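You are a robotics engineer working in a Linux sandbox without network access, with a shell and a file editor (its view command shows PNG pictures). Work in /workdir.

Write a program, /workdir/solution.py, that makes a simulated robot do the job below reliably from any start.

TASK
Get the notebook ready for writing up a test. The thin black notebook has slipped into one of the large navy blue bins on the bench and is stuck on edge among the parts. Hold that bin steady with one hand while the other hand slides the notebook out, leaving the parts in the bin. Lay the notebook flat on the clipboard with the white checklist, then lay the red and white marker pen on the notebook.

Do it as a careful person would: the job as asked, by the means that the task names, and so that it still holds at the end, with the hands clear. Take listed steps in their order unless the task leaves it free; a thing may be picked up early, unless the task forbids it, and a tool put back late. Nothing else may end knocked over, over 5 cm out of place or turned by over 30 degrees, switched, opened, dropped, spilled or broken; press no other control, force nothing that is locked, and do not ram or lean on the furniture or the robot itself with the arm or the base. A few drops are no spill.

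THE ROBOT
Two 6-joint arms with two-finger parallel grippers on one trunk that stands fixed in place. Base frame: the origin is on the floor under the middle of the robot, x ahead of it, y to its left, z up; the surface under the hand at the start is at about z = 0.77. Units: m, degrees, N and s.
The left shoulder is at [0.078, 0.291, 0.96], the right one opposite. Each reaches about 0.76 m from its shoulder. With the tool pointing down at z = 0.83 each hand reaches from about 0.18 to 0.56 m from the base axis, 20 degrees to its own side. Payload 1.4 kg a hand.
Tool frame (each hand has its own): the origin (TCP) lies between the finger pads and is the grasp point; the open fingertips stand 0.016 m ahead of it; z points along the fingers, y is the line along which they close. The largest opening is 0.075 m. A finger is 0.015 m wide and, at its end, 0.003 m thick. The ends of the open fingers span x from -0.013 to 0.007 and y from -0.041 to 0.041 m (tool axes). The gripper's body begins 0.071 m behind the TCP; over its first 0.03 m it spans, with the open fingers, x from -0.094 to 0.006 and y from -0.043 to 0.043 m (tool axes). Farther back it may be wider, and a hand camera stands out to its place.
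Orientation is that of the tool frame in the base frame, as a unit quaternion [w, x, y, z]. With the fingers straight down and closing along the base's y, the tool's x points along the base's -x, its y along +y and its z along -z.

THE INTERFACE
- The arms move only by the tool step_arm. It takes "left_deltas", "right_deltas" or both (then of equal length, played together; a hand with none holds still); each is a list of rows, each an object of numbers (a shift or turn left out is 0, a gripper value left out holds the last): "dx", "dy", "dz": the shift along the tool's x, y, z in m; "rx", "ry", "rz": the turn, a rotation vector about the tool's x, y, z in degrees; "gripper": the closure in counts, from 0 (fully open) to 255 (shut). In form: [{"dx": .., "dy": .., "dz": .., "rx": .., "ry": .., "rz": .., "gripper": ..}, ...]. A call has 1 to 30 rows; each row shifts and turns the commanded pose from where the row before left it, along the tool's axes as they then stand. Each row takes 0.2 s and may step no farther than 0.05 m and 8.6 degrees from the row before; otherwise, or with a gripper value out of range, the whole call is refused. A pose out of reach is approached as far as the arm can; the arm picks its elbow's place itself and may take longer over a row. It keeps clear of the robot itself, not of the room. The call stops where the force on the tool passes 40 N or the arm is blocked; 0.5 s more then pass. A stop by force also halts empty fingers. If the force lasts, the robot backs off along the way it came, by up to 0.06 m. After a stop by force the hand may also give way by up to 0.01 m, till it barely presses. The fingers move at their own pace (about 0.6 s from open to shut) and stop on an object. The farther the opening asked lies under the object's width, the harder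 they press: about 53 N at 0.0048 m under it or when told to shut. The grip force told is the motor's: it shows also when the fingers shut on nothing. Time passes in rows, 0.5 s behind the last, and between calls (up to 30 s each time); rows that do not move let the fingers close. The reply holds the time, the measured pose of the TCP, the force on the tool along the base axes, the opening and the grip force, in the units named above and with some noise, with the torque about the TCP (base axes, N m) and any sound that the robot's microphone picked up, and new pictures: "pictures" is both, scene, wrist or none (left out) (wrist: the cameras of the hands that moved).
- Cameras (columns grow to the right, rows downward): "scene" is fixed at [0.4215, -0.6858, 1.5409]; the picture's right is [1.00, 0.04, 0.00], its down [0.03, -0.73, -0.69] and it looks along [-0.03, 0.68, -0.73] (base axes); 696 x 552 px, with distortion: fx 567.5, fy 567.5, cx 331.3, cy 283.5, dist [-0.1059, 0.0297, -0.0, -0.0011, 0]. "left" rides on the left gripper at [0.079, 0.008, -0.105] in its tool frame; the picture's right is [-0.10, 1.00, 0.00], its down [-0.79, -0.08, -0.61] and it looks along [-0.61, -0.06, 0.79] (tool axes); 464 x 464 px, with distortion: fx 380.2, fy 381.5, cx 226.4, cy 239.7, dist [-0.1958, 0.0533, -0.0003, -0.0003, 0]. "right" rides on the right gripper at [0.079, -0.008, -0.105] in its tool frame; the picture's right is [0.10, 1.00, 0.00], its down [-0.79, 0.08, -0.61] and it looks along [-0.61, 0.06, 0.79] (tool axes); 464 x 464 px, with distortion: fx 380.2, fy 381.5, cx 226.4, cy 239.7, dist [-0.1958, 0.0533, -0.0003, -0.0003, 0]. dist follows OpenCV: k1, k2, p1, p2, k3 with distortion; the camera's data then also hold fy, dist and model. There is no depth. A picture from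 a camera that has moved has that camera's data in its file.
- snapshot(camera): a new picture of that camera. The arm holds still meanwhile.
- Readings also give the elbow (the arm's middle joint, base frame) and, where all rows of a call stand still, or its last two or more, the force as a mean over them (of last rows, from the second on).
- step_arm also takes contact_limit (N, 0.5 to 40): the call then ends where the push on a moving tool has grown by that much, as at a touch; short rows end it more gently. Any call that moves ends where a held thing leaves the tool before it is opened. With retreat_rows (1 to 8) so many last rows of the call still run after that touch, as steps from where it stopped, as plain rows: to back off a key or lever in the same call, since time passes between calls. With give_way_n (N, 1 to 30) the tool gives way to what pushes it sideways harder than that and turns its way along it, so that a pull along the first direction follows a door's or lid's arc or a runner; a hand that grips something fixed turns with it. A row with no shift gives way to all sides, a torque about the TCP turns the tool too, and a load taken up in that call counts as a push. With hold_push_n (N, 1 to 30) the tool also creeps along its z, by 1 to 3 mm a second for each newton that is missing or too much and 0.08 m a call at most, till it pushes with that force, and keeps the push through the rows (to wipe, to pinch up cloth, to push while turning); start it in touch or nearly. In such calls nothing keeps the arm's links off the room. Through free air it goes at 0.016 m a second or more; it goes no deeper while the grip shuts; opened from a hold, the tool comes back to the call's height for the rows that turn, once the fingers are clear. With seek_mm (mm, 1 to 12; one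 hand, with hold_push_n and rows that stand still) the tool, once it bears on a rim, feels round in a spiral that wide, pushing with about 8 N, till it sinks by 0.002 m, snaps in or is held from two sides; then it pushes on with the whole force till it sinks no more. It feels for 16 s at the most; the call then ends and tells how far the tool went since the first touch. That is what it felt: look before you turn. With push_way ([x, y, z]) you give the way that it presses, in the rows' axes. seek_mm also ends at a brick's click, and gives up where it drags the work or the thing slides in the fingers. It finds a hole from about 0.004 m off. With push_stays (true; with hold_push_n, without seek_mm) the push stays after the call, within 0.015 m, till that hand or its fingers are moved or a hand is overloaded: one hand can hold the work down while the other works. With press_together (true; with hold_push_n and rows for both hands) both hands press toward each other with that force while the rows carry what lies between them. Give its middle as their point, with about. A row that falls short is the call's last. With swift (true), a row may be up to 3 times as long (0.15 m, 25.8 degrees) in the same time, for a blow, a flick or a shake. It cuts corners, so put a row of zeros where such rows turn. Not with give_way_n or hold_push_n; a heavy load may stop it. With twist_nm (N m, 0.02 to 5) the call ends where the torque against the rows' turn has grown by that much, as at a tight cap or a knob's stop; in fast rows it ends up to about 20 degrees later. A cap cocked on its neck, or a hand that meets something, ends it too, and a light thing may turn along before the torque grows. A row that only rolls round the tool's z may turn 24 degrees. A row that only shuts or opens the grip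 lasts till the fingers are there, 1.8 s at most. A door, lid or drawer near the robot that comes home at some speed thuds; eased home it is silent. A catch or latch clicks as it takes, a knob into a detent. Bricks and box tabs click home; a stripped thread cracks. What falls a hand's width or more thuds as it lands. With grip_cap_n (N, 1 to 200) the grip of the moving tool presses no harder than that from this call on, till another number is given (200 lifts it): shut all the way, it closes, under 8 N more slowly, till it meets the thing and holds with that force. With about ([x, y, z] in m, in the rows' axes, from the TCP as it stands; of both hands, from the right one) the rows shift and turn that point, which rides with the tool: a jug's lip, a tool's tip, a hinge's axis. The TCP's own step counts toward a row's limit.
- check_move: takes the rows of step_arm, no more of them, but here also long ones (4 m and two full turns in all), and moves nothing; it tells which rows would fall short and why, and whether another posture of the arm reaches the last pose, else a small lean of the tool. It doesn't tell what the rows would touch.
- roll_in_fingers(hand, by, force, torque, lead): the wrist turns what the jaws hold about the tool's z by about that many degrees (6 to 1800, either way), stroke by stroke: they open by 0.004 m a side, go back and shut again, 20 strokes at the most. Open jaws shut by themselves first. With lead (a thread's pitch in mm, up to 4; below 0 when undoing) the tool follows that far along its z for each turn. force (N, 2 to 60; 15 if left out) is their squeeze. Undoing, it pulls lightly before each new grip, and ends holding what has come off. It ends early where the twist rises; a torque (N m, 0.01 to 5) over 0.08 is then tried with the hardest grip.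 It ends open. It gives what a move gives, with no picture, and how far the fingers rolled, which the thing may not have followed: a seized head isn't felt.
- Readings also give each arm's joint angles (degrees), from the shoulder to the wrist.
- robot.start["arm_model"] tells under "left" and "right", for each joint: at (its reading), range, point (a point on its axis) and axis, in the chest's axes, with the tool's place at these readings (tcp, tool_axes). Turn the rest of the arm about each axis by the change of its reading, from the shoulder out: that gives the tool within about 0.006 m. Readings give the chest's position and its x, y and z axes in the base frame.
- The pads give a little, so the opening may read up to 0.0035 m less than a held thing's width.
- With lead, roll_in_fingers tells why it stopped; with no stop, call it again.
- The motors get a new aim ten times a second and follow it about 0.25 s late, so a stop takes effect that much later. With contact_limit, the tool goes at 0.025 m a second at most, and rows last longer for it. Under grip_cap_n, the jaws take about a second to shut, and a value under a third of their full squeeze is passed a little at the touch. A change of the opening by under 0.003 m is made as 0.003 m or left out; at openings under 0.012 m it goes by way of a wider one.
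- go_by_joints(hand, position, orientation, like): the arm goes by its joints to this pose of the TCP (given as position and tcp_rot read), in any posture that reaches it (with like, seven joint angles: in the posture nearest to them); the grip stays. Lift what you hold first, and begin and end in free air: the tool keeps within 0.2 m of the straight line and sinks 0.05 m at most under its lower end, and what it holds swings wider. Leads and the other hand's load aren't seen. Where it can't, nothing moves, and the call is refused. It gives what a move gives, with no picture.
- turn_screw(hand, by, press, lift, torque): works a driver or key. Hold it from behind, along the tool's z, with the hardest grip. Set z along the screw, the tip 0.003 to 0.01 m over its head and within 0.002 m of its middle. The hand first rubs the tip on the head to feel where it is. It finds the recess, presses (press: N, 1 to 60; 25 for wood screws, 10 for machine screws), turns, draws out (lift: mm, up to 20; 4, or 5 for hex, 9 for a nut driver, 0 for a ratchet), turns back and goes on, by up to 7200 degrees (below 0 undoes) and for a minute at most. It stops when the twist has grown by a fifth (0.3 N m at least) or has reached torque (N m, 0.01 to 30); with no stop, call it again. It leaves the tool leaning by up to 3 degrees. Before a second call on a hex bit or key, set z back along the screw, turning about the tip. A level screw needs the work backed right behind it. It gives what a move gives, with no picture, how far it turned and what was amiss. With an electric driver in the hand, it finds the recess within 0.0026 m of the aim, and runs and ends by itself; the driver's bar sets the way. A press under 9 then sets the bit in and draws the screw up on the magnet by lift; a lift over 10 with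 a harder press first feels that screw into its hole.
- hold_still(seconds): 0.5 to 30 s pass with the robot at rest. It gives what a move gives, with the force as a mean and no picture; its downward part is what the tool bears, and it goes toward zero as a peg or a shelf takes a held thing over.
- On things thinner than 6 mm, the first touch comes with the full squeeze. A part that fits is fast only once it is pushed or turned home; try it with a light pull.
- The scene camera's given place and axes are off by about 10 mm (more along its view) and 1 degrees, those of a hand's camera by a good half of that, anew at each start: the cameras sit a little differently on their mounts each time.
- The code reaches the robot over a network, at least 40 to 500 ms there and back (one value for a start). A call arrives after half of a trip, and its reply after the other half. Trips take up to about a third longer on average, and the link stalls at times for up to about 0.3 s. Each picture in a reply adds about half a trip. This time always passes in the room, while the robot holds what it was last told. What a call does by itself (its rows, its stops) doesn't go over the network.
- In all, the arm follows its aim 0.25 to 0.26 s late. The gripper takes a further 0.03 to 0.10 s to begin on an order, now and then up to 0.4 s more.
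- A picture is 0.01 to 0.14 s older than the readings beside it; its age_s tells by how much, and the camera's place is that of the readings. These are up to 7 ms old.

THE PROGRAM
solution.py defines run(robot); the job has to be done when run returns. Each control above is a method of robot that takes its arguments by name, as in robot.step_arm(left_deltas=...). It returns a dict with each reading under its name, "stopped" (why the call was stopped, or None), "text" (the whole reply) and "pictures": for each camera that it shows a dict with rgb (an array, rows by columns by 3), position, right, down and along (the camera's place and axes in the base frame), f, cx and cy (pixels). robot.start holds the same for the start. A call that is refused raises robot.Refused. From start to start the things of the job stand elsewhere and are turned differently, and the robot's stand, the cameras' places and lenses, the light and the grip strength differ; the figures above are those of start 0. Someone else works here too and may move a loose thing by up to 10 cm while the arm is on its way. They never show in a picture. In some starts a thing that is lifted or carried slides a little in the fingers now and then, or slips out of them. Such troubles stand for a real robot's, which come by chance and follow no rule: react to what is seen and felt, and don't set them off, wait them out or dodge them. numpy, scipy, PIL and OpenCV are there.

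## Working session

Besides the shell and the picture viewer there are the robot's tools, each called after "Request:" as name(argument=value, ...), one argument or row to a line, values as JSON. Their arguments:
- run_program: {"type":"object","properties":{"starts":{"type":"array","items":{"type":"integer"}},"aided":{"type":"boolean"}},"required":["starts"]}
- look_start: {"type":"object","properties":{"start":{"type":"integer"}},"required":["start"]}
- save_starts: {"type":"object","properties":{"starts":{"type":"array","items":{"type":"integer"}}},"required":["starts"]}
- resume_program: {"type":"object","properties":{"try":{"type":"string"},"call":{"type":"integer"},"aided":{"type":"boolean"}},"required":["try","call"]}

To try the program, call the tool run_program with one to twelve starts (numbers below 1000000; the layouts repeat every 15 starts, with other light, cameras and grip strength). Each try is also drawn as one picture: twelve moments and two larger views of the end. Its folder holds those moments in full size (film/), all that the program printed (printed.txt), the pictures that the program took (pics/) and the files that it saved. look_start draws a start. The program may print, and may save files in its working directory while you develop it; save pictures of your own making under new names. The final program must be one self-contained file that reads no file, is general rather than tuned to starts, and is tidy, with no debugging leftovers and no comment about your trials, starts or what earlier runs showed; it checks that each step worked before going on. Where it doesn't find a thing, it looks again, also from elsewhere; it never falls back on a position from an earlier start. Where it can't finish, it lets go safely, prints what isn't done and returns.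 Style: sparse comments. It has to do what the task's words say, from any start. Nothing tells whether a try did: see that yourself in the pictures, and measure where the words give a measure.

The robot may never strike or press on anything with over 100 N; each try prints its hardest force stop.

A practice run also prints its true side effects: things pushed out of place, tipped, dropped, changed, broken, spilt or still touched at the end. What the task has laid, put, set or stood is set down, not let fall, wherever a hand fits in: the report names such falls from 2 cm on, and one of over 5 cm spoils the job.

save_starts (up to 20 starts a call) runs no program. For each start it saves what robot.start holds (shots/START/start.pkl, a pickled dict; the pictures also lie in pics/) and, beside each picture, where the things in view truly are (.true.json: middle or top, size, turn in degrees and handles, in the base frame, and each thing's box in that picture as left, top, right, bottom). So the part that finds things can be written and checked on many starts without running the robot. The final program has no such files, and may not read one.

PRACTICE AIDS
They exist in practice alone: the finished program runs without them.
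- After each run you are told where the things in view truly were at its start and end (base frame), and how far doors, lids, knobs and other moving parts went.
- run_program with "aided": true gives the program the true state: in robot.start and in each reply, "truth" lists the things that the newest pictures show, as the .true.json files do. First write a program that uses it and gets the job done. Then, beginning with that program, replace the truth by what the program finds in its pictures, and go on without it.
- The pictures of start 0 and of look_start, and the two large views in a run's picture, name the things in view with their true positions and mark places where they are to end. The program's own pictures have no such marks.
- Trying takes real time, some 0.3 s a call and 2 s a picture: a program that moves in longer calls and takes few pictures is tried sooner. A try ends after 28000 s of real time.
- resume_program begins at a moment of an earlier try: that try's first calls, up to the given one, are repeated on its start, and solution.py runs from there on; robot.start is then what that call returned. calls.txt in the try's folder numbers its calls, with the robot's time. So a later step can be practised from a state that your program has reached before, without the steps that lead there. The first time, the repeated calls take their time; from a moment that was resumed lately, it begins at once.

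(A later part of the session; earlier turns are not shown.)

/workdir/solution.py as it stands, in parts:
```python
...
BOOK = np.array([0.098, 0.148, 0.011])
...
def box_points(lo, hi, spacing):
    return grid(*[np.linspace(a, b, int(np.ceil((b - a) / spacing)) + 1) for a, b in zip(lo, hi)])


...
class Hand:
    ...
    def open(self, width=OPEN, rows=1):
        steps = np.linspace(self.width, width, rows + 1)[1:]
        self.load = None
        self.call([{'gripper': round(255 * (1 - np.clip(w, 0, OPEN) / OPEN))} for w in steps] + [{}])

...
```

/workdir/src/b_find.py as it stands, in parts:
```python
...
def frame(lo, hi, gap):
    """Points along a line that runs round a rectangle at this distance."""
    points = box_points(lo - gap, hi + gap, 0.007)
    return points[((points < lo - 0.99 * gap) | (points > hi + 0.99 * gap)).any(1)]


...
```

```bash
cd /workdir; cat src/e_job.py; cat dev/wrap.py
```

```text
# ---------------------------------------------------------------- the job

def best_of(options, complaint):
    if not options:
        raise Trouble(complaint)
    return max(options, key=lambda option: option[0])[1]


def lowered(T, points, level):
    """T at the height where the lowest of these points is on the level."""
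    return shifted(T, (level - apply(T, points)[:, 2].min()) * UP)


class Job(Bench):
    JAW, PATIENCE = 0.034, 8
    STEPS = ['take the notebook out of the bin', 'lay the notebook on the clipboard', 'lay the marker on the notebook']

    def __init__(self, robot):
        super().__init__(robot)
        self.board, self.stage, self.marker_released = None, 0, False

    def check_grip(self, hand):
        if not hand.holds():
            raise Trouble(f'the {hand.name} hand does not hold its load')

    # -- out of the bin

    def high_side(self):
        """The notebook's pose with z up and y into the bin, and the sign along x of its raised edge."""
        T = self.book.T
        y, z = T[:3, 1] * np.sign(T[:3, 1] @ self.box.T[:3, 0]), T[:3, 2] * np.sign(T[2, 2])
        T = tool_pose(T[:3, 3], z, y)
        return T, np.sign(T[2, 0])

    def plan_hold(self, hand):
        """A grip on the side wall above the parts, in the bin's frame."""
        options = []
        for pitch, along in itertools.product((45, 40, 35, 30, 25), (0.028, 0.02)):
            z = direction(0, pitch * DEG)
            tip = np.array([BIN_SLOPE - BIN_L / 2 + along, hand.side * (BIN_W - BIN_WALL) / 2, PART_H + 0.004])
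            grip = tool_pose(tip - TIP * z, z, np.array([0.0, 1, 0]))
            ease = hand.ease(self.box.T @ grip)
            if ease > -12:
                options.append((min(ease, 12) + 0.4 * pitch + 300 * along, grip))
        return best_of(options, 'the bin is out of reach')

    def plan_pinch(self, hand):
        """A grip on the raised front corner, in the notebook's frame, with the most room round the hand."""
        book, high = self.high_side()
        theirs, options = cKDTree(apply(self.other(hand).pose, self.other(hand).outline())), []
        for angle, tilt in itertools.product(range(15, 70, 5), (0, 3, 6, 9)):
            ahead = direction((90 + high * angle) * DEG, -tilt * DEG)
            T = book @ tool_pose((high * (BOOK[0] / 2 - 0.014), 0.02 - BOOK[1] / 2, 0), ahead, high * UP)
            P = apply(T, hand.outline(self.JAW))
            room = min(self.room(P, PART_H - 0.01), 0.3 * theirs.query(P)[0].min())
            ease = hand.ease(backed(T, 0.12), T) if room > 0 else -90
            if ease > -8:
                options.append((5000 * room + min(ease, 10) + 2 * min(ease - 3, 0) - 3 * tilt, inv(self.book.T) @ T))
        return best_of(options, 'the notebook is out of reach')

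    def plan_exit(self, taker, holder):
        """The straight way out that keeps the notebook off the parts under it, the walls and the other hand."""
        book, grip = self.high_side()[0], taker.pose
        steps = np.linspace(0, 1, 9)
        P, mine = apply(book, BOOK_POINTS), apply(grip, np.vstack(hand_parts(BOOK[2])))
        theirs = apply(holder.pose, holder.outline())
        tree, options = cKDTree(theirs), []
        for way in unit(grid(np.linspace(-1.1, -0.2, 7), np.linspace(-0.6, 0.6, 9), [0.75])) @ self.box.T[:3, :3].T:
            shift = way * (TABLE + BIN_H + 0.012 - P[:, 2].min()) / way[2]
            walls = np.array([self.room(P + s * shift, 0) for s in steps])
            hand = [min(book_clearance(shifted(book, s * shift), theirs).min(), tree.query(mine + s * shift)[0].min()) for s in steps]
            gaps = np.r_[(walls[1:] - min(walls[0], 0)) / np.minimum(3 * steps[1:], 1), hand, 0.1 * way @ book[:3, 2]]
            options.append((gaps.min(), shift))
        for gap, shift in sorted(options, key=lambda option: -option[0]):
            if gap > -0.002 and taker.ease(shifted(grip, shift / 2), shifted(grip, shift)) > -5:
                return shift
        raise Trouble('there is no clear way out of the bin')

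    def close_in(self, hand, thing, plan, distances):
        """Brings the half-open jaws to a grip on the thing, looking twice on the way."""
        self.travel(hand, hand.reach(shifted(backed(thing.T @ plan(hand), distances[0]), 0.005 * UP)))
        for distance in (distances[1], 0):
            view = self.look(hand)
            if not view.sure or (thing is self.book and agreement(view, self.things(), thing)[0] < 0.45):
                raise Trouble('the bin or the notebook is not where it was')
            if distance:
                grip = plan(hand)
            else:
                hand.open(self.JAW)
            hand.slide(backed(thing.T @ grip, distance), 0.03 if distance else 0.02)
        hand.settle(thing.T @ grip)

    def hold_bin(self, hand):
        self.close_in(hand, self.box, self.plan_hold, (0.1, 0.05))
        hand.shut(30)
        if not 0.001 < hand.width < BIN_WALL + 0.004:
            raise Trouble('the hand missed the wall of the bin')
        self.box.cov, self.book.cov = self.SHIFTY, self.book.cov + self.SHIFTY / 2

    def take_out_book(self):
        book, high = self.high_side()
        taker = self.hands[int(high * book[:3, 0] @ self.box.T[:3, 1] < 0)]
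        holder = self.other(taker)
        self.park(taker)
        self.hold_bin(holder)
        self.close_in(taker, self.book, self.plan_pinch, (0.12, 0.06))
        start, way = taker.pose, self.plan_exit(taker, holder)
        taker.shut(200)
        held = inv(start) @ self.high_side()[0]
        taker.load, taker.held = BOOK, pose(R=turn(np.cross(held[:3, 2], [0, high, 0]))) @ held
        self.check_grip(taker)
        try:
            taker.slide(shifted(taker.pose, way), 0.015)
        except Trouble:
            if taker.holds():
                taker.slide(start, give=0.03)
                taker.open(self.JAW, 2)
            raise
        self.book, self.box.cov, self.stage = None, self.SHIFTY, 1
        self.check_grip(taker)
        self.travel(taker, taker.reach(shifted(self.plan_laying(taker), 0.1 * UP)), 0.02)
        self.withdraw(holder)
        self.look(holder)

    # -- onto the clipboard

    def view_board(self, hand=None):
        """Finds the clipboard, and the notebook if it lies flat near it; a hand that is named looks on from its own side."""
        for _ in range(4):
            view = self.flat = None
            near = self.row_point(-0.2, 0, 0) if self.board is None else self.board[:3, 3]
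            if self.board is not None:
                view = self.peer(hand, near, 75, 0.38, heading_of(near - hand.arm.points[0])) if hand else self.peer(self.nearer(near), near, 88, 0.35)
            seen = find_clipboard(view) if view else None
            if seen is None:
                seen = self.scan(find_clipboard, near, hand)
            elif apart(seen, self.board) < 0.05:
                self.board, flat = seen, find_flat_book(view)
                self.flat = None if flat is None else Thing(BOOK_SHAPE, flat, self.SHIFTY)
                return view
            if seen is None:
                break
            self.board = seen
        raise Trouble('the clipboard was not found')

    def leaving(self, T, width, share):
        """The tool's pose as the lower finger, steepening, is drawn out from under the notebook."""
        ahead = unit(T[:3, 2] * [1, 1, 0])
        tip, down = np.array([0, -np.sign(T[2, 1]) * (width / 2 + 0.003), TIP]), min(2 * share, 1)
        R = turn(down * (50 * DEG + np.arcsin(T[2, 2])) * np.cross(UP, ahead)) @ T[:3, :3]
        at = apply(T, tip) - 0.14 * max(share - 0.5, 0) * ahead
        return pose(at + down * (PAPER + 0.003 - at[2]) * UP - R @ tip, R)

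    def plan_laying(self, hand):
        """The tool's pose with the notebook's far corner just over the checklist."""
        options, load, parts = [], hand.load_points(), np.vstack(hand_parts(OPEN))
        for angle, aside in itertools.product(np.arange(0, 360, 5) * DEG, (0, -0.02, 0.02)):
            flat = self.board @ pose((aside, -0.014, 0), turn(angle * UP))
            T = flat @ inv(hand.held)
            T = pose(R=turn(25 * DEG * np.cross(UP, T[:3, 2])) @ T[:3, :3])
            T = lowered(shifted(T, flat[:3, 3] - apply(T, load).mean(0)), load, PAPER + 0.001)
            path = [T, self.leaving(T, 0.06, 0.5), self.leaving(T, 0.06, 1), shifted(T, 0.1 * UP)]
            ease = hand.ease(*path)
            if ease > -5:
                room = min(min(self.room(np.vstack([apply(P, parts), hand.limbs(hand.reach(P), P)])),
                               2 * trunk_clearance(apply(hand.reading(P), parts)).min()) for P in path)
                if room > 0.008:
                    options.append((min(ease, 10) + 400 * min(room, 0.035) - 150 * abs(aside) - 3 * abs(np.sin(angle)), T))
        return best_of(options, 'the clipboard is out of reach')

    def lay_book(self, hand):
        """Lays the notebook down while the other hand watches that the clipboard stays under it."""
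        board, lay = self.board, self.plan_laying(hand)
        self.travel(hand, hand.reach(shifted(lay, 0.1 * UP)), 0.02)
        for height in (0.04, 0):
            self.look(hand)
            hand.slide(shifted(lay, height * UP), height or 0.02)
            self.check_grip(hand)
            seen = find_held_book(self.view_board(self.other(hand)), hand.pose @ hand.held)
            if seen is not None and apart(seen, hand.pose @ hand.held) > 0.015:
                hand.held = inv(hand.pose) @ seen
                raise Trouble('the notebook has slid in the fingers')
            if apart(board, self.board) > 0.02:
                raise Trouble('the clipboard has moved')
        hand.settle(lay)
        hand.open(0.06, 5)
        for share in np.linspace(0.125, 1, 8):
            hand.slide(self.leaving(lay, 0.06, share), 0.03)
        hand.slide(shifted(hand.pose, 0.1 * UP), 0.05, 0.02, 0.03)
        hand.open()

    def book_is_laid(self):
        if self.flat is None:
            return False
        corners = apply(inv(self.board) @ self.flat.T, BOOK_POINTS)[:, :2]
        return (corners.min(0) > [-0.125, -0.17]).all() and (corners.max(0) < [0.125, 0.125]).all()

    # -- the marker

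    def level_at(self, T):
        """Height of what lies under this place."""
        for base, half, level in ((self.flat and self.flat.T, BOOK[:2] / 2, PAPER + BOOK[2] + 0.001), (self.board, [0.115, 0.16], PAPER)):
            if base is not None and (np.abs(apply(inv(base), T[:3, 3])[:2]) < half).all():
                return level
        return TABLE

    def spot_marker(self, view):
        for level in (TABLE, PAPER + BOOK[2]):
            seen = find_marker(view, level)
            if seen is not None:
                return find_marker(view, self.level_at(seen))

    def marker_is_laid(self, marker):
        return marker is not None and (np.abs(apply(inv(self.flat.T), marker[:3, 3])[:2]) < BOOK[:2] / 2 - [0.015, 0.03]).all()

    def over(self, T, height=0.075):
        """A pose above T from which the hand's camera shows all that is under the fingers."""
        return T @ pose((0.025, 0, -height))

    def plan_taking(self, marker):
        """The hand, pose and opening for taking the marker that are easiest there and over the notebook."""
        takings, options = [], []
        for (width, along), hand, sense, lean, roll in itertools.product(
                ((0.05, 0), (0.032, 0), (0.036, 0.04), (0.036, -0.04)), self.hands, (0, np.pi), range(-30, 31, 10), (0, 10, -10)):
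            R = turn(sense * UP) @ np.diag([-1, 1, -1]) @ turn([0, lean * DEG, 0]) @ turn([roll * DEG, 0, 0])
            T = lowered(marker @ pose((along, 0, 0), R), hand.outline(0.03), self.level_at(marker) + 0.002)
            P = apply(T, hand.outline(width))
            if T[2, 0] > -0.4 and self.room(P) > 0.008 and book_clearance(self.flat.T, P).min() > 0:
                ease = hand.ease(T, self.over(T))
                if ease > -8:
                    takings.append((min(ease, 8) - 0.15 * abs(lean) - 0.5 * abs(roll) + 500 * width - 200 * abs(along), hand, T, width))
        for merit, hand, T, width in sorted(takings, key=lambda taking: -taking[0]):
            best = max([option[0] for option in options], default=-99)
            options += [(merit + more, (hand, T, width)) for more, _ in self.placings(hand, inv(T) @ marker, best - merit)]
        return best_of(options, 'the marker is out of reach')

    def placings(self, hand, held, least=-99):
        """Poses of the tool that lay the held marker on the notebook, best along it, with merits above the least."""
        options, fingers = [], np.vstack(hand_parts(0.028)[:2])
        for roll, skew, sense in itertools.product((0, 8, -8, 16, -16), (0, 15, -15, 30, -30, 45, -45, 60, -60), (90, 270)):
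            cost = 0.4 * abs(roll) + (skew / 18) ** 2
            if 8 - cost > max([least] + [merit for merit, _ in options]):
                T = self.flat.T @ pose((0, 0, (BOOK[2] + MARKER[2]) / 2 + 0.003), turn((sense + skew) * DEG * UP) @ turn([roll * DEG, 0, 0])) @ inv(held)
                T = max(T, lowered(T, fingers, PAPER + BOOK[2] + 0.003), key=lambda P: P[2, 3])
                ease = hand.ease(T, shifted(T, 0.06 * UP))
                if ease > -15:
                    options.append((min(ease, 8) - cost, T))
        return options

    def take_marker(self, marker):
        if marker is None:
            hint = find_marker(self.scene())
            marker = self.scan(self.spot_marker, (self.flat.T if hint is None else hint)[:3, 3])
        for _ in range(4):
            if marker is None:
                raise Trouble('the marker was not found')
            hand, grip, width = self.plan_taking(marker)
            self.park(self.other(hand))
            self.travel(hand, hand.reach(self.over(grip)), floor=0.04)
            seen = self.spot_marker(self.look(hand))
            if seen is not None and apart(seen, marker) < 0.012 and seen[:3, 0] @ marker[:3, 0] > np.cos(10 * DEG):
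                break
            marker = self.scan(self.spot_marker, marker[:3, 3]) if seen is None else seen
        else:
            raise Trouble('the marker keeps moving')
        grip = seen @ inv(marker) @ grip
        hand.open(width)
        hand.slide(backed(grip, 0.03), 0.03)
        hand.slide(grip, 0.015)
        hand.settle(grip)
        hand.shut(25)
        hand.load, hand.held, self.marker_released = MARKER, inv(grip) @ seen, False
        self.check_grip(hand)
        hand.slide(backed(grip, 0.06), 0.03, 0.015, 0.02)

    def lay_marker(self, hand):
        if self.flat is None:
            self.view_board(self.other(hand))
        if not self.book_is_laid():
            raise Trouble('the notebook is not on the clipboard')
        self.park(self.other(hand))
        T = best_of(self.placings(hand, hand.held), 'the notebook is out of reach')
        self.travel(hand, hand.reach(max((self.over(T, 0.11), shifted(T, 0.08 * UP)), key=lambda P: min(hand.ease(P), 0))), 0.02, 0.02)
        share, count = agreement(self.look(hand), self.things(), self.flat)
        if share < 0.4 and count >= 40:
            self.flat = None
            raise Trouble('the notebook has moved')
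        T = best_of(self.placings(hand, hand.held), 'the notebook is out of reach')
        self.travel(hand, hand.reach(shifted(T, 0.05 * UP)), 0.02, 0.02)
        self.check_grip(hand)
        hand.slide(T)
        hand.settle(T)
        self.check_grip(hand)
        hand.open(0.032, 3)
        self.marker_released = True
        hand.slide(shifted(T, 0.06 * UP), 0.03, 0.01, 0.02)
        hand.open()

    # -- the whole

    def withdraw(self, hand):
        """Backs away from whatever is near; a hand that carries nothing opens."""
        if not hand.holds() and hand.width < self.JAW - 0.004:
            hand.open(self.JAW, 2)
        if self.gauge(hand, hand.q)(hand.q) < 0.015:
            ways = [backed(hand.pose, 0.09), shifted(hand.pose, 0.09 * UP)][::1 if hand.load is None else -1]
            hand.slide(next((T for T in ways if hand.joints(T) is not None), hand.pose), 0.03, give=0.03)
        if hand.load is None:
            hand.open()

    def advance(self):
        """Looks at how things stand and takes the next step; True once all is done."""
        for hand in self.hands:
            if hand.holds():
                return (self.lay_book if hand.load is BOOK else self.lay_marker)(hand)
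        if not self.bins:
            self.map_bins()
        view = self.view_board()
        if self.book_is_laid():
            self.stage, marker = 2, self.spot_marker(view)
            return (self.marker_released and self.marker_is_laid(marker)) or self.take_marker(marker)
        if self.flat is None and self.search_bins():
            self.stage = 0
            return self.take_out_book()
        self.stage = min(self.stage, 1)
        raise Trouble('the notebook was not found in a bin')

    def clear(self, *steps):
        """Runs each step for both hands, the higher hand first, whatever happens to the others."""
        for step, hand in itertools.product(steps, sorted(self.hands, key=lambda h: -h.pose[2, 3])):
            try:
                step(hand)
            except (Trouble, self.robot.Refused) as trouble:
                print('Trouble:', trouble)

    def put_down(self, hand):
        """Sets a load down on the clipboard, to let go of it safely."""
        if hand.holds():
            T = shifted(hand.pose, self.board[:3, 3] - (hand.pose @ hand.held)[:3, 3])
            T = lowered(T, hand.outline(), self.level_at(self.board) + 0.002)
            self.travel(hand, hand.reach(shifted(T, 0.05 * UP)), 0.02, 0.02)
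            hand.slide(T)
            hand.open(0.05, 4)

    def work(self):
        troubles = 0
        for _ in range(30):
            try:
                if self.advance():
                    self.stage = len(self.STEPS)
                    break
            except (Trouble, self.robot.Refused) as trouble:
                print('Trouble:', trouble)
                troubles += 1
                if troubles > self.PATIENCE:
                    break
                self.clear(self.withdraw, self.park)
                if self.stage < 2 and not any(hand.holds() for hand in self.hands):
                    self.bins, self.book = [], None
        self.clear(self.put_down, self.withdraw, self.park)
        print('Not done: ' + '; '.join(self.STEPS[self.stage:]) if self.STEPS[self.stage:] else 'Done.')


def run(robot):
    Job(robot).work()


# dev logging
import pickle as _pickle, traceback as _tb
np.set_printoptions(precision=4, suppress=True, linewidth=170)
_run, _LOG, _LOOKS = run, [], []
class _Spy:
    def __init__(s, robot): s._r = robot; s.start = robot.start; s.Refused = robot.Refused; _LOG.append(dict(robot.start, call='start'))
    def __getattr__(s, name):
        def f(**kw):
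            r = getattr(s._r, name)(**kw)
            import sys
            fr, st = sys._getframe(1), []
            while fr and fr.f_code.co_name != 'run':
                if fr.f_code.co_name not in ('_dlook', 'work', 'advance', 'call') and fr.f_code.co_name[0] != '<': st.append(fr.f_code.co_name)
                fr = fr.f_back
            _LOG.append(dict(r, call=name, kw=kw, stack=st[::-1]))
            if r.get('stopped') or 'sound' in r.get('text', '') or 'out of reach' in r.get('text', ''): print('#', len(_LOG) - 1, '/'.join(st[::-1]), [l[:90] for l in r['text'].split('\n') if 'sound' in l or 'out of reach' in l])
            return r
        return f
_look = Bench.look
def _dlook(self, hand, again=True):
    before = hand.pose
    v = _look(self, hand, again)
    if _LOOKS and _LOOKS[-1]['i'] == len(_LOG) - 1: return v
    th = self.things()
    a = agreement(v, th) if th else (0, 0)
    d = offset(hand.pose, before)
    _LOOKS.append(dict(i=len(_LOG) - 1, hand=hand.name, T=v.T, free=v.free > .5, things=[(t.shape is BOOK_SHAPE, t.T) for t in th], sure=v.sure, pose=hand.pose, mount=hand.mount, stack=_LOG[-1]['stack'], agree=a, d=d, again=again))
    if VERBOSE: print('look', len(_LOG) - 1, hand.name[0], _LOG[-1]['stack'][:2], v.sure, round(a[0], 2), a[1], (d[:3] * 1e3).round().astype(int), round(np.linalg.norm(d[3:]) / DEG, 1), len(self.bins), (round(agreement(v, th, self.book)[0], 2), (inv(self.box.T) @ self.book.T)[:3, 3].round(3)) if self.book else "")
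    return v
Bench.look = _dlook
def run(robot):
    try: _run(_Spy(robot))
    except Exception: print(_tb.format_exc()[-500:])
    finally: _pickle.dump(_LOG, open('log.pkl', 'wb')); _pickle.dump(_LOOKS, open('looks.pkl', 'wb')); print('calls', len(_LOG), 'time', [r['time_s'] for r in _LOG if 'time_s' in r][-1])
```

```bash
cd /workdir; python3 - <<'E'
import re
p='src/b_find.py'
s=open(p).read()
old="""    around = box_points(-0.008 - half, half + 0.008, 0.007)
    around = around[(np.abs(around) > half + 0.002).any(1)]
"""
new="""    around = frame(-half, half, 0.008)
"""
print(old in s)
import numpy as np, sys
sys.path.insert(0,'.')
import solution as S
half=S.BOOK[:2]/2
a=S.box_points(-0.008 - half, half + 0.008, 0.007); a=a[(np.abs(a) > half + 0.002).any(1)]
b=S.frame(-half,half,0.008)
print(a.shape,b.shape, np.allclose(a,b) if a.shape==b.shape else None)
E
python3 -m pyflakes src/*.py 2>&1 | head -3; cat src/[a-y]_*.py > /tmp/all.py; python3 -m pyflakes /tmp/all.py; python3 - <<'E'
import ast,re,collections
src=open('/tmp/all.py').read()
t=ast.parse(src)
names=[]
for n in ast.walk(t):
    if isinstance(n,(ast.FunctionDef,ast.ClassDef)): names.append(n.name)
    if isinstance(n,ast.Name) and isinstance(n.ctx,ast.Store) and n.id.isupper(): names.append(n.id)
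    if isinstance(n,ast.Attribute) and isinstance(n.ctx,ast.Store): names.append(n.attr)
for n in sorted(set(names)):
    if len(re.findall(r'\b'+n+r'\b',src))<2: print('unused',n)
print(max(len(l) for l in src.split('\n')))
E
```

```text
True
(82, 2) (82, 2) True
python3.13: No module named pyflakes
unused run
153
python3.13: No module named pyflakes
```

Request:
run_program(
  starts=[80,81,82,83,84,85,86,87,88,89,90,91],
)

```text
start 80: the program ran to its end; ended at 349 s after 165 calls; force stops 0; side effects: none; picture: runs/022_start80/film.png
truly, at the start (base frame, m): large navy bin middle [0.714, 0.065, 0.82], turned -116.0 degrees; notebook middle [0.687, 0.088, 0.836], turned -98.0 degrees; clipboard middle [0.355, -0.168, 0.779], turned -26.0 degrees; marker pen middle [0.508, 0.286, 0.779], turned 112.0 degrees; small motor middle [0.502, -0.233, 0.811], turned -116.0 degrees; nylon bush middle [0.56, -0.111, 0.811], turned -116.0 degrees; small solenoid middle [0.433, -0.377, 0.811], turned -116.0 degrees; small solenoid middle [0.595, -0.038, 0.811], turned -116.0 degrees; small solenoid middle [0.552, -0.255, 0.811], turned -116.0 degrees; small motor middle [0.6, -0.155, 0.811], turned -116.0 degrees; large navy bin middle [0.552, -0.273, 0.82], turned -116.0 degrees; large navy bin middle [0.606, -0.161, 0.82], turned -116.0 degrees; nylon bush middle [0.489, -0.387, 0.811], turned -116.0 degrees; nylon bush middle [0.645, -0.062, 0.811], turned -116.0 degrees
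truly, at the end (base frame, m): large navy bin middle [0.715, 0.065, 0.82], turned -116.0 degrees; notebook middle [0.355, -0.176, 0.78], turned -65.0 degrees; clipboard middle [0.355, -0.168, 0.779], turned -26.0 degrees; marker pen middle [0.358, -0.179, 0.796], turned 55.0 degrees; wooden strip middle [0.23, -0.48, 0.775], turned -116.0 degrees; small solenoid middle [0.433, -0.377, 0.811], turned -116.0 degrees; nylon bush middle [0.489, -0.387, 0.811], turned -116.0 degrees; large navy bin middle [0.498, -0.386, 0.82], turned -116.0 degrees; small motor middle [0.537, -0.415, 0.811], turned -116.0 degrees; small motor middle [0.502, -0.233, 0.811], turned -116.0 degrees; small solenoid middle [0.552, -0.255, 0.811], turned -116.0 degrees; large navy bin middle [0.552, -0.273, 0.82], turned -116.0 degrees; small sky blue bin middle [0.634, -0.496, 1.074], turned -116.0 degrees; nylon bush middle [0.598, -0.287, 0.811], turned -116.0 degrees
truly, parts that move: top workshop drawer slides from 0 (shut) to 400 (open) mm: 0 at the start, 0 to 0 on the way, 0 at the end
Done.
calls 166 time 349.0

start 81: the program ran to its end; ended at 280 s after 167 calls; force stops 0; side effects: none; picture: runs/022_start81/film.png
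truly, at the start (base frame, m): large navy bin middle [0.714, 0.065, 0.82], turned -116.0 degrees; notebook middle [0.687, 0.088, 0.836], turned -98.0 degrees; clipboard middle [0.355, -0.168, 0.779], turned -26.0 degrees; marker pen middle [0.485, 0.184, 0.779], turned 91.0 degrees; small solenoid middle [0.433, -0.377, 0.811], turned -116.0 degrees; nylon bush middle [0.489, -0.387, 0.811], turned -116.0 degrees; small motor middle [0.502, -0.232, 0.811], turned -116.0 degrees; large navy bin middle [0.499, -0.386, 0.82], turned -116.0 degrees; small solenoid middle [0.552, -0.255, 0.811], turned -116.0 degrees; large navy bin middle [0.553, -0.273, 0.82], turned -116.0 degrees; small motor middle [0.537, -0.415, 0.811], turned -116.0 degrees; nylon bush middle [0.598, -0.287, 0.811], turned -116.0 degrees; nylon bush middle [0.56, -0.111, 0.811], turned -116.0 degrees; small motor middle [0.6, -0.155, 0.811], turned -116.0 degrees; wooden strip middle [0.23, -0.48, 0.775], turned -115.0 degrees; large navy bin middle [0.606, -0.16, 0.82], turned -116.0 degrees
truly, at the end (base frame, m): large navy bin middle [0.715, 0.065, 0.82], turned -115.0 degrees; notebook middle [0.357, -0.17, 0.78], turned -59.0 degrees; clipboard middle [0.355, -0.168, 0.779], turned -25.0 degrees; marker pen middle [0.364, -0.177, 0.796], turned 1.0 degrees; wooden strip middle [0.23, -0.48, 0.775], turned -115.0 degrees; small solenoid middle [0.433, -0.377, 0.811], turned -116.0 degrees; nylon bush middle [0.489, -0.387, 0.811], turned -116.0 degrees; large navy bin middle [0.499, -0.386, 0.82], turned -116.0 degrees; small motor middle [0.537, -0.415, 0.811], turned -116.0 degrees; small motor middle [0.502, -0.232, 0.811], turned -116.0 degrees; small sky blue bin middle [0.634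, -0.496, 1.074], turned -116.0 degrees; large navy bin middle [0.553, -0.273, 0.82], turned -116.0 degrees; small solenoid middle [0.552, -0.255, 0.811], turned -116.0 degrees; nylon bush middle [0.598, -0.287, 0.811], turned -116.0 degrees
truly, parts that move: top workshop drawer slides from 0 (shut) to 400 (open) mm: 0 at the start, 0 to 0 on the way, 0 at the end
Done.
calls 168 time 279.7

start 82: the program ran to its end; ended at 339 s after 194 calls; force stops 0; side effects: none; picture: runs/022_start82/film.png
truly, at the start (base frame, m): large navy bin middle [0.714, 0.065, 0.82], turned -116.0 degrees; notebook middle [0.687, 0.088, 0.836], turned -98.0 degrees; clipboard middle [0.355, -0.168, 0.779], turned -26.0 degrees; marker pen middle [0.463, 0.183, 0.779], turned -108.0 degrees; small motor middle [0.502, -0.233, 0.811], turned -116.0 degrees; nylon bush middle [0.56, -0.111, 0.811], turned -116.0 degrees; small solenoid middle [0.595, -0.038, 0.811], turned -116.0 degrees; small solenoid middle [0.552, -0.255, 0.811], turned -116.0 degrees; small motor middle [0.6, -0.155, 0.811], turned -116.0 degrees; small solenoid middle [0.433, -0.377, 0.811], turned -116.0 degrees; small motor middle [0.654, 0.084, 0.811], turned -116.0 degrees; large navy bin middle [0.552, -0.273, 0.82], turned -116.0 degrees; large navy bin middle [0.606, -0.161, 0.82], turned -116.0 degrees; nylon bush middle [0.645, -0.062, 0.811], turned -116.0 degrees; nylon bush middle [0.489, -0.387, 0.811], turned -116.0 degrees
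truly, at the end (base frame, m): large navy bin middle [0.715, 0.064, 0.82], turned -115.0 degrees; notebook middle [0.36, -0.166, 0.78], turned -66.0 degrees; clipboard middle [0.355, -0.168, 0.779], turned -26.0 degrees; marker pen middle [0.349, -0.175, 0.796], turned -156.0 degrees; wooden strip middle [0.23, -0.48, 0.775], turned -116.0 degrees; small solenoid middle [0.433, -0.377, 0.811], turned -116.0 degrees; nylon bush middle [0.489, -0.387, 0.811], turned -116.0 degrees; large navy bin middle [0.498, -0.386, 0.82], turned -116.0 degrees; small motor middle [0.537, -0.415, 0.811], turned -116.0 degrees; small motor middle [0.502, -0.233, 0.811], turned -116.0 degrees; small solenoid middle [0.552, -0.255, 0.811], turned -116.0 degrees; large navy bin middle [0.552, -0.273, 0.82], turned -116.0 degrees; small sky blue bin middle [0.634, -0.496, 1.074], turned -116.0 degrees; nylon bush middle [0.598, -0.287, 0.811], turned -116.0 degrees
truly, parts that move: top workshop drawer slides from 0 (shut) to 400 (open) mm: 0 at the start, 0 to 0 on the way, 0 at the end
# 145 lay_marker/travel/follow []
Trouble: the left arm was stopped: stopped in row 9 (left hand): the held thing left the tool; the commanded pose is now the measured one
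Done.
calls 195 time 339.1

start 83: the program ran to its end; ended at 346 s after 208 calls; force stops 0; side effects: none; picture: runs/022_start83/film.png
truly, at the start (base frame, m): large navy bin middle [0.714, 0.065, 0.82], turned -116.0 degrees; notebook middle [0.687, 0.088, 0.836], turned -98.0 degrees; clipboard middle [0.355, -0.168, 0.779], turned -26.0 degrees; marker pen middle [0.403, 0.056, 0.779], turned 5.0 degrees; small motor middle [0.502, -0.233, 0.811], turned -116.0 degrees; nylon bush middle [0.56, -0.111, 0.811], turned -116.0 degrees; small solenoid middle [0.433, -0.377, 0.811], turned -116.0 degrees; small solenoid middle [0.552, -0.255, 0.811], turned -116.0 degrees; large navy bin middle [0.552, -0.273, 0.82], turned -116.0 degrees; small motor middle [0.6, -0.155, 0.811], turned -116.0 degrees; nylon bush middle [0.489, -0.387, 0.811], turned -116.0 degrees; small solenoid middle [0.595, -0.038, 0.811], turned -116.0 degrees; large navy bin middle [0.606, -0.161, 0.82], turned -116.0 degrees; large navy bin middle [0.498, -0.386, 0.82], turned -116.0 degrees; nylon bush middle [0.598, -0.287, 0.811], turned -116.0 degrees; small solenoid middle [0.645, -0.189, 0.811], turned -116.0 degrees
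truly, at the end (base frame, m): large navy bin middle [0.715, 0.066, 0.82], turned -116.0 degrees; notebook middle [0.349, -0.161, 0.78], turned -54.0 degrees; clipboard middle [0.355, -0.168, 0.779], turned -26.0 degrees; marker pen middle [0.351, -0.168, 0.796], turned 50.0 degrees; wooden strip middle [0.23, -0.48, 0.775], turned -116.0 degrees; small solenoid middle [0.433, -0.377, 0.811], turned -116.0 degrees; nylon bush middle [0.489, -0.387, 0.811], turned -116.0 degrees; large navy bin middle [0.498, -0.386, 0.82], turned -116.0 degrees; small motor middle [0.537, -0.415, 0.811], turned -116.0 degrees; small motor middle [0.502, -0.233, 0.811], turned -116.0 degrees; small solenoid middle [0.552, -0.255, 0.811], turned -116.0 degrees; large navy bin middle [0.552, -0.273, 0.82], turned -116.0 degrees; small sky blue bin middle [0.634, -0.496, 1.074], turned -116.0 degrees; nylon bush middle [0.598, -0.287, 0.811], turned -116.0 degrees
truly, parts that move: top workshop drawer slides from 0 (shut) to 400 (open) mm: 0 at the start, 0 to 0 on the way, 0 at the end
Trouble: the right hand does not hold its load
Done.
calls 209 time 345.8

start 84: the program ran to its end; ended at 304 s after 167 calls; force stops 0; side effects: none; picture: runs/022_start84/film.png
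truly, at the start (base frame, m): large navy bin middle [0.714, 0.065, 0.82], turned -116.0 degrees; notebook middle [0.687, 0.088, 0.836], turned -98.0 degrees; clipboard middle [0.355, -0.168, 0.779], turned -26.0 degrees; marker pen middle [0.512, 0.152, 0.779], turned -74.0 degrees; small motor middle [0.502, -0.233, 0.811], turned -116.0 degrees; nylon bush middle [0.56, -0.111, 0.811], turned -116.0 degrees; small solenoid middle [0.595, -0.038, 0.811], turned -116.0 degrees; small solenoid middle [0.552, -0.255, 0.811], turned -116.0 degrees; small motor middle [0.6, -0.155, 0.811], turned -116.0 degrees; small solenoid middle [0.433, -0.377, 0.811], turned -116.0 degrees; large navy bin middle [0.552, -0.273, 0.82], turned -116.0 degrees; large navy bin middle [0.606, -0.161, 0.82], turned -116.0 degrees; nylon bush middle [0.645, -0.062, 0.811], turned -116.0 degrees; nylon bush middle [0.489, -0.387, 0.811], turned -116.0 degrees; nylon bush middle [0.598, -0.287, 0.811], turned -116.0 degrees; small solenoid middle [0.645, -0.189, 0.811], turned -116.0 degrees
truly, at the end (base frame, m): large navy bin middle [0.714, 0.064, 0.82], turned -115.0 degrees; notebook middle [0.364, -0.165, 0.78], turned -67.0 degrees; clipboard middle [0.355, -0.168, 0.779], turned -26.0 degrees; marker pen middle [0.361, -0.166, 0.796], turned -158.0 degrees; wooden strip middle [0.23, -0.48, 0.775], turned -116.0 degrees; small solenoid middle [0.433, -0.377, 0.811], turned -116.0 degrees; nylon bush middle [0.489, -0.387, 0.811], turned -116.0 degrees; large navy bin middle [0.498, -0.386, 0.82], turned -116.0 degrees; small motor middle [0.537, -0.415, 0.811], turned -116.0 degrees; small motor middle [0.502, -0.233, 0.811], turned -116.0 degrees; small solenoid middle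 [0.552, -0.255, 0.811], turned -116.0 degrees; large navy bin middle [0.552, -0.273, 0.82], turned -116.0 degrees; small sky blue bin middle [0.634, -0.496, 1.074], turned -116.0 degrees; nylon bush middle [0.598, -0.287, 0.811], turned -116.0 degrees
truly, parts that move: top workshop drawer slides from 0 (shut) to 400 (open) mm: 0 at the start, 0 to 0 on the way, 0 at the end
Done.
calls 168 time 303.4

start 85: the program ran to its end; ended at 263 s after 158 calls; force stops 0; side effects: none; picture: runs/022_start85/film.png
truly, at the start (base frame, m): large navy bin middle [0.714, 0.065, 0.82], turned -116.0 degrees; notebook middle [0.687, 0.088, 0.836], turned -98.0 degrees; clipboard middle [0.355, -0.168, 0.779], turned -26.0 degrees; marker pen middle [0.497, 0.198, 0.779], turned -87.0 degrees; small motor middle [0.502, -0.233, 0.811], turned -116.0 degrees; nylon bush middle [0.56, -0.111, 0.811], turned -116.0 degrees; small solenoid middle [0.595, -0.038, 0.811], turned -116.0 degrees; small solenoid middle [0.552, -0.255, 0.811], turned -116.0 degrees; small solenoid middle [0.433, -0.377, 0.811], turned -116.0 degrees; small motor middle [0.6, -0.155, 0.811], turned -116.0 degrees; large navy bin middle [0.552, -0.273, 0.82], turned -116.0 degrees; large navy bin middle [0.606, -0.161, 0.82], turned -116.0 degrees; nylon bush middle [0.489, -0.387, 0.811], turned -116.0 degrees; nylon bush middle [0.645, -0.062, 0.811], turned -116.0 degrees
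truly, at the end (base frame, m): large navy bin middle [0.714, 0.064, 0.82], turned -116.0 degrees; notebook middle [0.361, -0.166, 0.78], turned -61.0 degrees; clipboard middle [0.355, -0.168, 0.779], turned -26.0 degrees; marker pen middle [0.367, -0.175, 0.796], turned -151.0 degrees; wooden strip middle [0.23, -0.48, 0.775], turned -116.0 degrees; small solenoid middle [0.433, -0.377, 0.811], turned -116.0 degrees; nylon bush middle [0.489, -0.387, 0.811], turned -116.0 degrees; large navy bin middle [0.498, -0.386, 0.82], turned -116.0 degrees; small motor middle [0.537, -0.415, 0.811], turned -116.0 degrees; small motor middle [0.502, -0.233, 0.811], turned -116.0 degrees; small sky blue bin middle [0.634, -0.496, 1.074], turned -116.0 degrees; large navy bin middle [0.552, -0.273, 0.82], turned -116.0 degrees; small solenoid middle [0.552, -0.255, 0.811], turned -116.0 degrees; nylon bush middle [0.598, -0.287, 0.811], turned -116.0 degrees
truly, parts that move: top workshop drawer slides from 0 (shut) to 400 (open) mm: 0 at the start, 0 to 0 on the way, 0 at the end
Done.
calls 159 time 262.5

start 86: the program ran to its end; ended at 427 s after 231 calls; force stops 0; side effects: none; picture: runs/022_start86/film.png
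truly, at the start (base frame, m): large navy bin middle [0.714, 0.065, 0.82], turned -116.0 degrees; notebook middle [0.687, 0.088, 0.836], turned -98.0 degrees; clipboard middle [0.355, -0.168, 0.779], turned -26.0 degrees; marker pen middle [0.436, 0.143, 0.779], turned 89.0 degrees; small motor middle [0.502, -0.233, 0.811], turned -116.0 degrees; nylon bush middle [0.56, -0.111, 0.811], turned -116.0 degrees; small solenoid middle [0.595, -0.038, 0.811], turned -116.0 degrees; small solenoid middle [0.552, -0.255, 0.811], turned -116.0 degrees; small motor middle [0.6, -0.155, 0.811], turned -116.0 degrees; small solenoid middle [0.433, -0.377, 0.811], turned -116.0 degrees; large navy bin middle [0.552, -0.273, 0.82], turned -116.0 degrees; large navy bin middle [0.606, -0.161, 0.82], turned -116.0 degrees; small motor middle [0.654, 0.084, 0.811], turned -116.0 degrees; nylon bush middle [0.645, -0.062, 0.811], turned -116.0 degrees; nylon bush middle [0.489, -0.387, 0.811], turned -116.0 degrees; nylon bush middle [0.598, -0.287, 0.811], turned -116.0 degrees
truly, at the end (base frame, m): large navy bin middle [0.715, 0.065, 0.82], turned -116.0 degrees; notebook middle [0.355, -0.172, 0.78], turned -62.0 degrees; clipboard middle [0.355, -0.168, 0.779], turned -26.0 degrees; marker pen middle [0.357, -0.176, 0.796], turned 28.0 degrees; wooden strip middle [0.23, -0.48, 0.775], turned -116.0 degrees; small solenoid middle [0.433, -0.377, 0.811], turned -116.0 degrees; nylon bush middle [0.489, -0.387, 0.811], turned -116.0 degrees; large navy bin middle [0.498, -0.386, 0.82], turned -116.0 degrees; small motor middle [0.537, -0.415, 0.811], turned -116.0 degrees; small motor middle [0.502, -0.233, 0.811], turned -116.0 degrees; small solenoid middle [0.552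, -0.255, 0.811], turned -116.0 degrees; large navy bin middle [0.552, -0.273, 0.82], turned -116.0 degrees; small sky blue bin middle [0.634, -0.496, 1.074], turned -116.0 degrees; nylon bush middle [0.598, -0.287, 0.811], turned -116.0 degrees
truly, parts that move: top workshop drawer slides from 0 (shut) to 400 (open) mm: 0 at the start, 0 to 0 on the way, 0 at the end
Trouble: the left hand does not hold its load
# 191 lay_marker/slide/follow []
Trouble: the right arm was stopped: stopped in row 3 (right hand): the held thing left the tool; the commanded pose is now the measured one
Done.
calls 232 time 426.9

start 87: the program ran to its end; ended at 362 s after 183 calls; force stops 0; side effects: none; picture: runs/022_start87/film.png
truly, at the start (base frame, m): large navy bin middle [0.714, 0.065, 0.82], turned -116.0 degrees; notebook middle [0.687, 0.088, 0.836], turned -98.0 degrees; clipboard middle [0.355, -0.168, 0.779], turned -26.0 degrees; marker pen middle [0.516, 0.08, 0.779], turned 6.0 degrees; small motor middle [0.502, -0.232, 0.811], turned -116.0 degrees; nylon bush middle [0.56, -0.111, 0.811], turned -116.0 degrees; small solenoid middle [0.433, -0.377, 0.811], turned -116.0 degrees; small solenoid middle [0.552, -0.255, 0.811], turned -116.0 degrees; small solenoid middle [0.595, -0.038, 0.811], turned -116.0 degrees; small motor middle [0.6, -0.155, 0.811], turned -116.0 degrees; large navy bin middle [0.553, -0.273, 0.82], turned -116.0 degrees; nylon bush middle [0.489, -0.387, 0.811], turned -116.0 degrees; large navy bin middle [0.606, -0.16, 0.82], turned -116.0 degrees
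truly, at the end (base frame, m): large navy bin middle [0.714, 0.065, 0.82], turned -116.0 degrees; notebook middle [0.356, -0.165, 0.78], turned -58.0 degrees; clipboard middle [0.355, -0.168, 0.779], turned -26.0 degrees; marker pen middle [0.36, -0.169, 0.797], turned -149.0 degrees; wooden strip middle [0.23, -0.48, 0.775], turned -115.0 degrees; small solenoid middle [0.433, -0.377, 0.811], turned -116.0 degrees; nylon bush middle [0.489, -0.387, 0.811], turned -116.0 degrees; large navy bin middle [0.499, -0.386, 0.82], turned -116.0 degrees; small motor middle [0.537, -0.415, 0.811], turned -116.0 degrees; small motor middle [0.502, -0.232, 0.811], turned -116.0 degrees; small sky blue bin middle [0.634, -0.496, 1.074], turned -116.0 degrees; large navy bin middle [0.553, -0.273, 0.82], turned -116.0 degrees; small solenoid middle [0.552, -0.255, 0.811], turned -116.0 degrees; nylon bush middle [0.598, -0.287, 0.811], turned -116.0 degrees
truly, parts that move: top workshop drawer slides from 0 (shut) to 400 (open) mm: 0 at the start, 0 to 0 on the way, 0 at the end
Trouble: the left hand does not hold its load
Done.
calls 184 time 361.7

start 88: the program ran to its end; ended at 335 s after 163 calls; force stops 0; side effects: none; picture: runs/022_start88/film.png
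truly, at the start (base frame, m): large navy bin middle [0.714, 0.065, 0.82], turned -116.0 degrees; notebook middle [0.687, 0.088, 0.836], turned -98.0 degrees; clipboard middle [0.355, -0.168, 0.779], turned -26.0 degrees; marker pen middle [0.426, 0.098, 0.779], turned 28.0 degrees; small motor middle [0.502, -0.233, 0.811], turned -116.0 degrees; nylon bush middle [0.56, -0.111, 0.811], turned -116.0 degrees; small solenoid middle [0.433, -0.377, 0.811], turned -116.0 degrees; small motor middle [0.6, -0.155, 0.811], turned -116.0 degrees; large navy bin middle [0.552, -0.273, 0.82], turned -116.0 degrees; small solenoid middle [0.595, -0.038, 0.811], turned -116.0 degrees; nylon bush middle [0.489, -0.387, 0.811], turned -116.0 degrees; large navy bin middle [0.606, -0.161, 0.82], turned -116.0 degrees; large navy bin middle [0.498, -0.386, 0.82], turned -116.0 degrees; small motor middle [0.654, 0.084, 0.811], turned -116.0 degrees; nylon bush middle [0.598, -0.287, 0.811], turned -116.0 degrees; wooden strip middle [0.23, -0.48, 0.775], turned -116.0 degrees
truly, at the end (base frame, m): large navy bin middle [0.715, 0.064, 0.82], turned -115.0 degrees; notebook middle [0.352, -0.169, 0.78], turned -69.0 degrees; clipboard middle [0.355, -0.168, 0.779], turned -26.0 degrees; marker pen middle [0.352, -0.173, 0.796], turned 22.0 degrees; wooden strip middle [0.23, -0.48, 0.775], turned -116.0 degrees; small solenoid middle [0.433, -0.377, 0.811], turned -116.0 degrees; nylon bush middle [0.489, -0.387, 0.811], turned -116.0 degrees; large navy bin middle [0.498, -0.386, 0.82], turned -116.0 degrees; small motor middle [0.537, -0.415, 0.811], turned -116.0 degrees; small motor middle [0.502, -0.233, 0.811], turned -116.0 degrees; small solenoid middle [0.552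, -0.255, 0.811], turned -116.0 degrees; large navy bin middle [0.552, -0.273, 0.82], turned -116.0 degrees; small sky blue bin middle [0.634, -0.496, 1.074], turned -116.0 degrees; nylon bush middle [0.598, -0.287, 0.811], turned -116.0 degrees
truly, parts that move: top workshop drawer slides from 0 (shut) to 400 (open) mm: 0 at the start, 0 to 0 on the way, 0 at the end
Done.
calls 164 time 334.6

start 89: the program ran to its end; ended at 806 s after 436 calls; force stops 0; side effects: marker on the floor; marker was dropped, not set down; picture: runs/022_start89/film.png
truly, at the start (base frame, m): large navy bin middle [0.714, 0.065, 0.82], turned -116.0 degrees; notebook middle [0.687, 0.088, 0.836], turned -98.0 degrees; clipboard middle [0.355, -0.168, 0.779], turned -26.0 degrees; marker pen middle [0.442, 0.056, 0.779], turned -174.0 degrees; small motor middle [0.502, -0.232, 0.811], turned -116.0 degrees; nylon bush middle [0.56, -0.111, 0.811], turned -116.0 degrees; small solenoid middle [0.595, -0.038, 0.811], turned -116.0 degrees; small solenoid middle [0.552, -0.255, 0.811], turned -116.0 degrees; small solenoid middle [0.433, -0.377, 0.811], turned -116.0 degrees; small motor middle [0.6, -0.155, 0.811], turned -116.0 degrees; large navy bin middle [0.553, -0.273, 0.82], turned -116.0 degrees; large navy bin middle [0.606, -0.16, 0.82], turned -116.0 degrees; small motor middle [0.654, 0.084, 0.811], turned -116.0 degrees; nylon bush middle [0.645, -0.062, 0.811], turned -116.0 degrees; nylon bush middle [0.489, -0.387, 0.811], turned -116.0 degrees
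truly, at the end (base frame, m): large navy bin middle [0.715, 0.065, 0.82], turned -116.0 degrees; notebook middle [0.359, -0.164, 0.78], turned -61.0 degrees; clipboard middle [0.355, -0.168, 0.779], turned -25.0 degrees; wooden strip middle [0.23, -0.48, 0.775], turned -115.0 degrees; small solenoid middle [0.433, -0.377, 0.811], turned -116.0 degrees; nylon bush middle [0.489, -0.387, 0.811], turned -116.0 degrees; large navy bin middle [0.499, -0.386, 0.82], turned -116.0 degrees; small motor middle [0.537, -0.415, 0.811], turned -116.0 degrees; small motor middle [0.502, -0.232, 0.811], turned -116.0 degrees; small sky blue bin middle [0.634, -0.496, 1.074], turned -116.0 degrees; large navy bin middle [0.553, -0.273, 0.82], turned -116.0 degrees; small solenoid middle [0.552, -0.255, 0.811], turned -116.0 degrees; nylon bush middle [0.598, -0.287, 0.811], turned -116.0 degrees
truly, parts that move: top workshop drawer slides from 0 (shut) to 400 (open) mm: 0 at the start, 0 to 0 on the way, 0 at the end
# 133 take_marker/slide/follow []
Trouble: the right arm was stopped: stopped in row 2 (right hand): the held thing left the tool; the commanded pose is now the measured one
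# 163 lay_marker/travel/follow []
Trouble: the right arm was stopped: stopped in row 10 (right hand): the held thing left the tool; the commanded pose is now the measured one
Trouble: the marker was not found
Trouble: the marker was not found
Trouble: the marker was not found
Trouble: the marker was not found
Trouble: the marker was not found
Trouble: the marker was not found
Trouble: the marker was not found
Not done: lay the marker on the notebook
calls 437 time 805.7

start 90: the program ran to its end; ended at 304 s after 154 calls; force stops 0; side effects: none; picture: runs/022_start90/film.png
truly, at the start (base frame, m): large navy bin middle [0.714, 0.065, 0.82], turned -116.0 degrees; notebook middle [0.687, 0.088, 0.836], turned -98.0 degrees; clipboard middle [0.355, -0.168, 0.779], turned -26.0 degrees; marker pen middle [0.458, 0.092, 0.779], turned 16.0 degrees; small motor middle [0.502, -0.232, 0.811], turned -116.0 degrees; nylon bush middle [0.56, -0.111, 0.811], turned -116.0 degrees; small solenoid middle [0.433, -0.377, 0.811], turned -116.0 degrees; small solenoid middle [0.552, -0.255, 0.811], turned -116.0 degrees; small solenoid middle [0.595, -0.038, 0.811], turned -116.0 degrees; small motor middle [0.6, -0.155, 0.811], turned -116.0 degrees; large navy bin middle [0.553, -0.273, 0.82], turned -116.0 degrees; nylon bush middle [0.489, -0.387, 0.811], turned -116.0 degrees; large navy bin middle [0.606, -0.16, 0.82], turned -116.0 degrees; large navy bin middle [0.499, -0.386, 0.82], turned -116.0 degrees; nylon bush middle [0.598, -0.287, 0.811], turned -116.0 degrees; nylon bush middle [0.645, -0.062, 0.811], turned -116.0 degrees
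truly, at the end (base frame, m): large navy bin middle [0.715, 0.065, 0.82], turned -116.0 degrees; notebook middle [0.342, -0.165, 0.78], turned -52.0 degrees; clipboard middle [0.355, -0.168, 0.779], turned -25.0 degrees; marker pen middle [0.346, -0.169, 0.796], turned 53.0 degrees; wooden strip middle [0.23, -0.48, 0.775], turned -115.0 degrees; small solenoid middle [0.433, -0.377, 0.811], turned -116.0 degrees; nylon bush middle [0.489, -0.387, 0.811], turned -116.0 degrees; large navy bin middle [0.499, -0.386, 0.82], turned -116.0 degrees; small motor middle [0.537, -0.415, 0.811], turned -116.0 degrees; small motor middle [0.502, -0.232, 0.811], turned -116.0 degrees; small solenoid middle [0.552, -0.255, 0.811], turned -116.0 degrees; large navy bin middle [0.553, -0.273, 0.82], turned -116.0 degrees; small sky blue bin middle [0.634, -0.496, 1.074], turned -116.0 degrees; nylon bush middle [0.598, -0.287, 0.811], turned -116.0 degrees
truly, parts that move: top workshop drawer slides from 0 (shut) to 400 (open) mm: 0 at the start, 0 to 0 on the way, 0 at the end
Done.
calls 155 time 304.2

start 91: the program ran to its end; ended at 283 s after 165 calls; force stops 0; side effects: none; picture: runs/022_start91/film.png
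truly, at the start (base frame, m): large navy bin middle [0.714, 0.065, 0.82], turned -116.0 degrees; notebook middle [0.687, 0.088, 0.836], turned -98.0 degrees; clipboard middle [0.355, -0.168, 0.779], turned -26.0 degrees; marker pen middle [0.395, 0.065, 0.779], turned 178.0 degrees; small motor middle [0.502, -0.232, 0.811], turned -116.0 degrees; nylon bush middle [0.56, -0.111, 0.811], turned -116.0 degrees; small solenoid middle [0.433, -0.377, 0.811], turned -116.0 degrees; small solenoid middle [0.552, -0.255, 0.811], turned -116.0 degrees; large navy bin middle [0.553, -0.273, 0.82], turned -116.0 degrees; small motor middle [0.6, -0.155, 0.811], turned -116.0 degrees; small solenoid middle [0.595, -0.038, 0.811], turned -116.0 degrees; nylon bush middle [0.489, -0.387, 0.811], turned -116.0 degrees; small motor middle [0.654, 0.084, 0.811], turned -116.0 degrees; large navy bin middle [0.606, -0.16, 0.82], turned -116.0 degrees; large navy bin middle [0.499, -0.386, 0.82], turned -116.0 degrees; wooden strip middle [0.23, -0.48, 0.775], turned -115.0 degrees
truly, at the end (base frame, m): large navy bin middle [0.715, 0.065, 0.82], turned -115.0 degrees; notebook middle [0.36, -0.165, 0.78], turned -61.0 degrees; clipboard middle [0.355, -0.168, 0.779], turned -25.0 degrees; marker pen middle [0.356, -0.169, 0.796], turned -151.0 degrees; wooden strip middle [0.23, -0.48, 0.775], turned -115.0 degrees; small solenoid middle [0.433, -0.377, 0.811], turned -116.0 degrees; nylon bush middle [0.489, -0.387, 0.811], turned -116.0 degrees; large navy bin middle [0.499, -0.386, 0.82], turned -116.0 degrees; small motor middle [0.537, -0.415, 0.811], turned -116.0 degrees; small motor middle [0.502, -0.232, 0.811], turned -116.0 degrees; small solenoid middle [0.552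, -0.255, 0.811], turned -116.0 degrees; large navy bin middle [0.553, -0.273, 0.82], turned -116.0 degrees; small sky blue bin middle [0.634, -0.496, 1.074], turned -116.0 degrees; nylon bush middle [0.598, -0.287, 0.811], turned -116.0 degrees
truly, parts that move: top workshop drawer slides from 0 (shut) to 400 (open) mm: 0 at the start, 0 to 0 on the way, 0 at the end
Done.
calls 166 time 283.2
```

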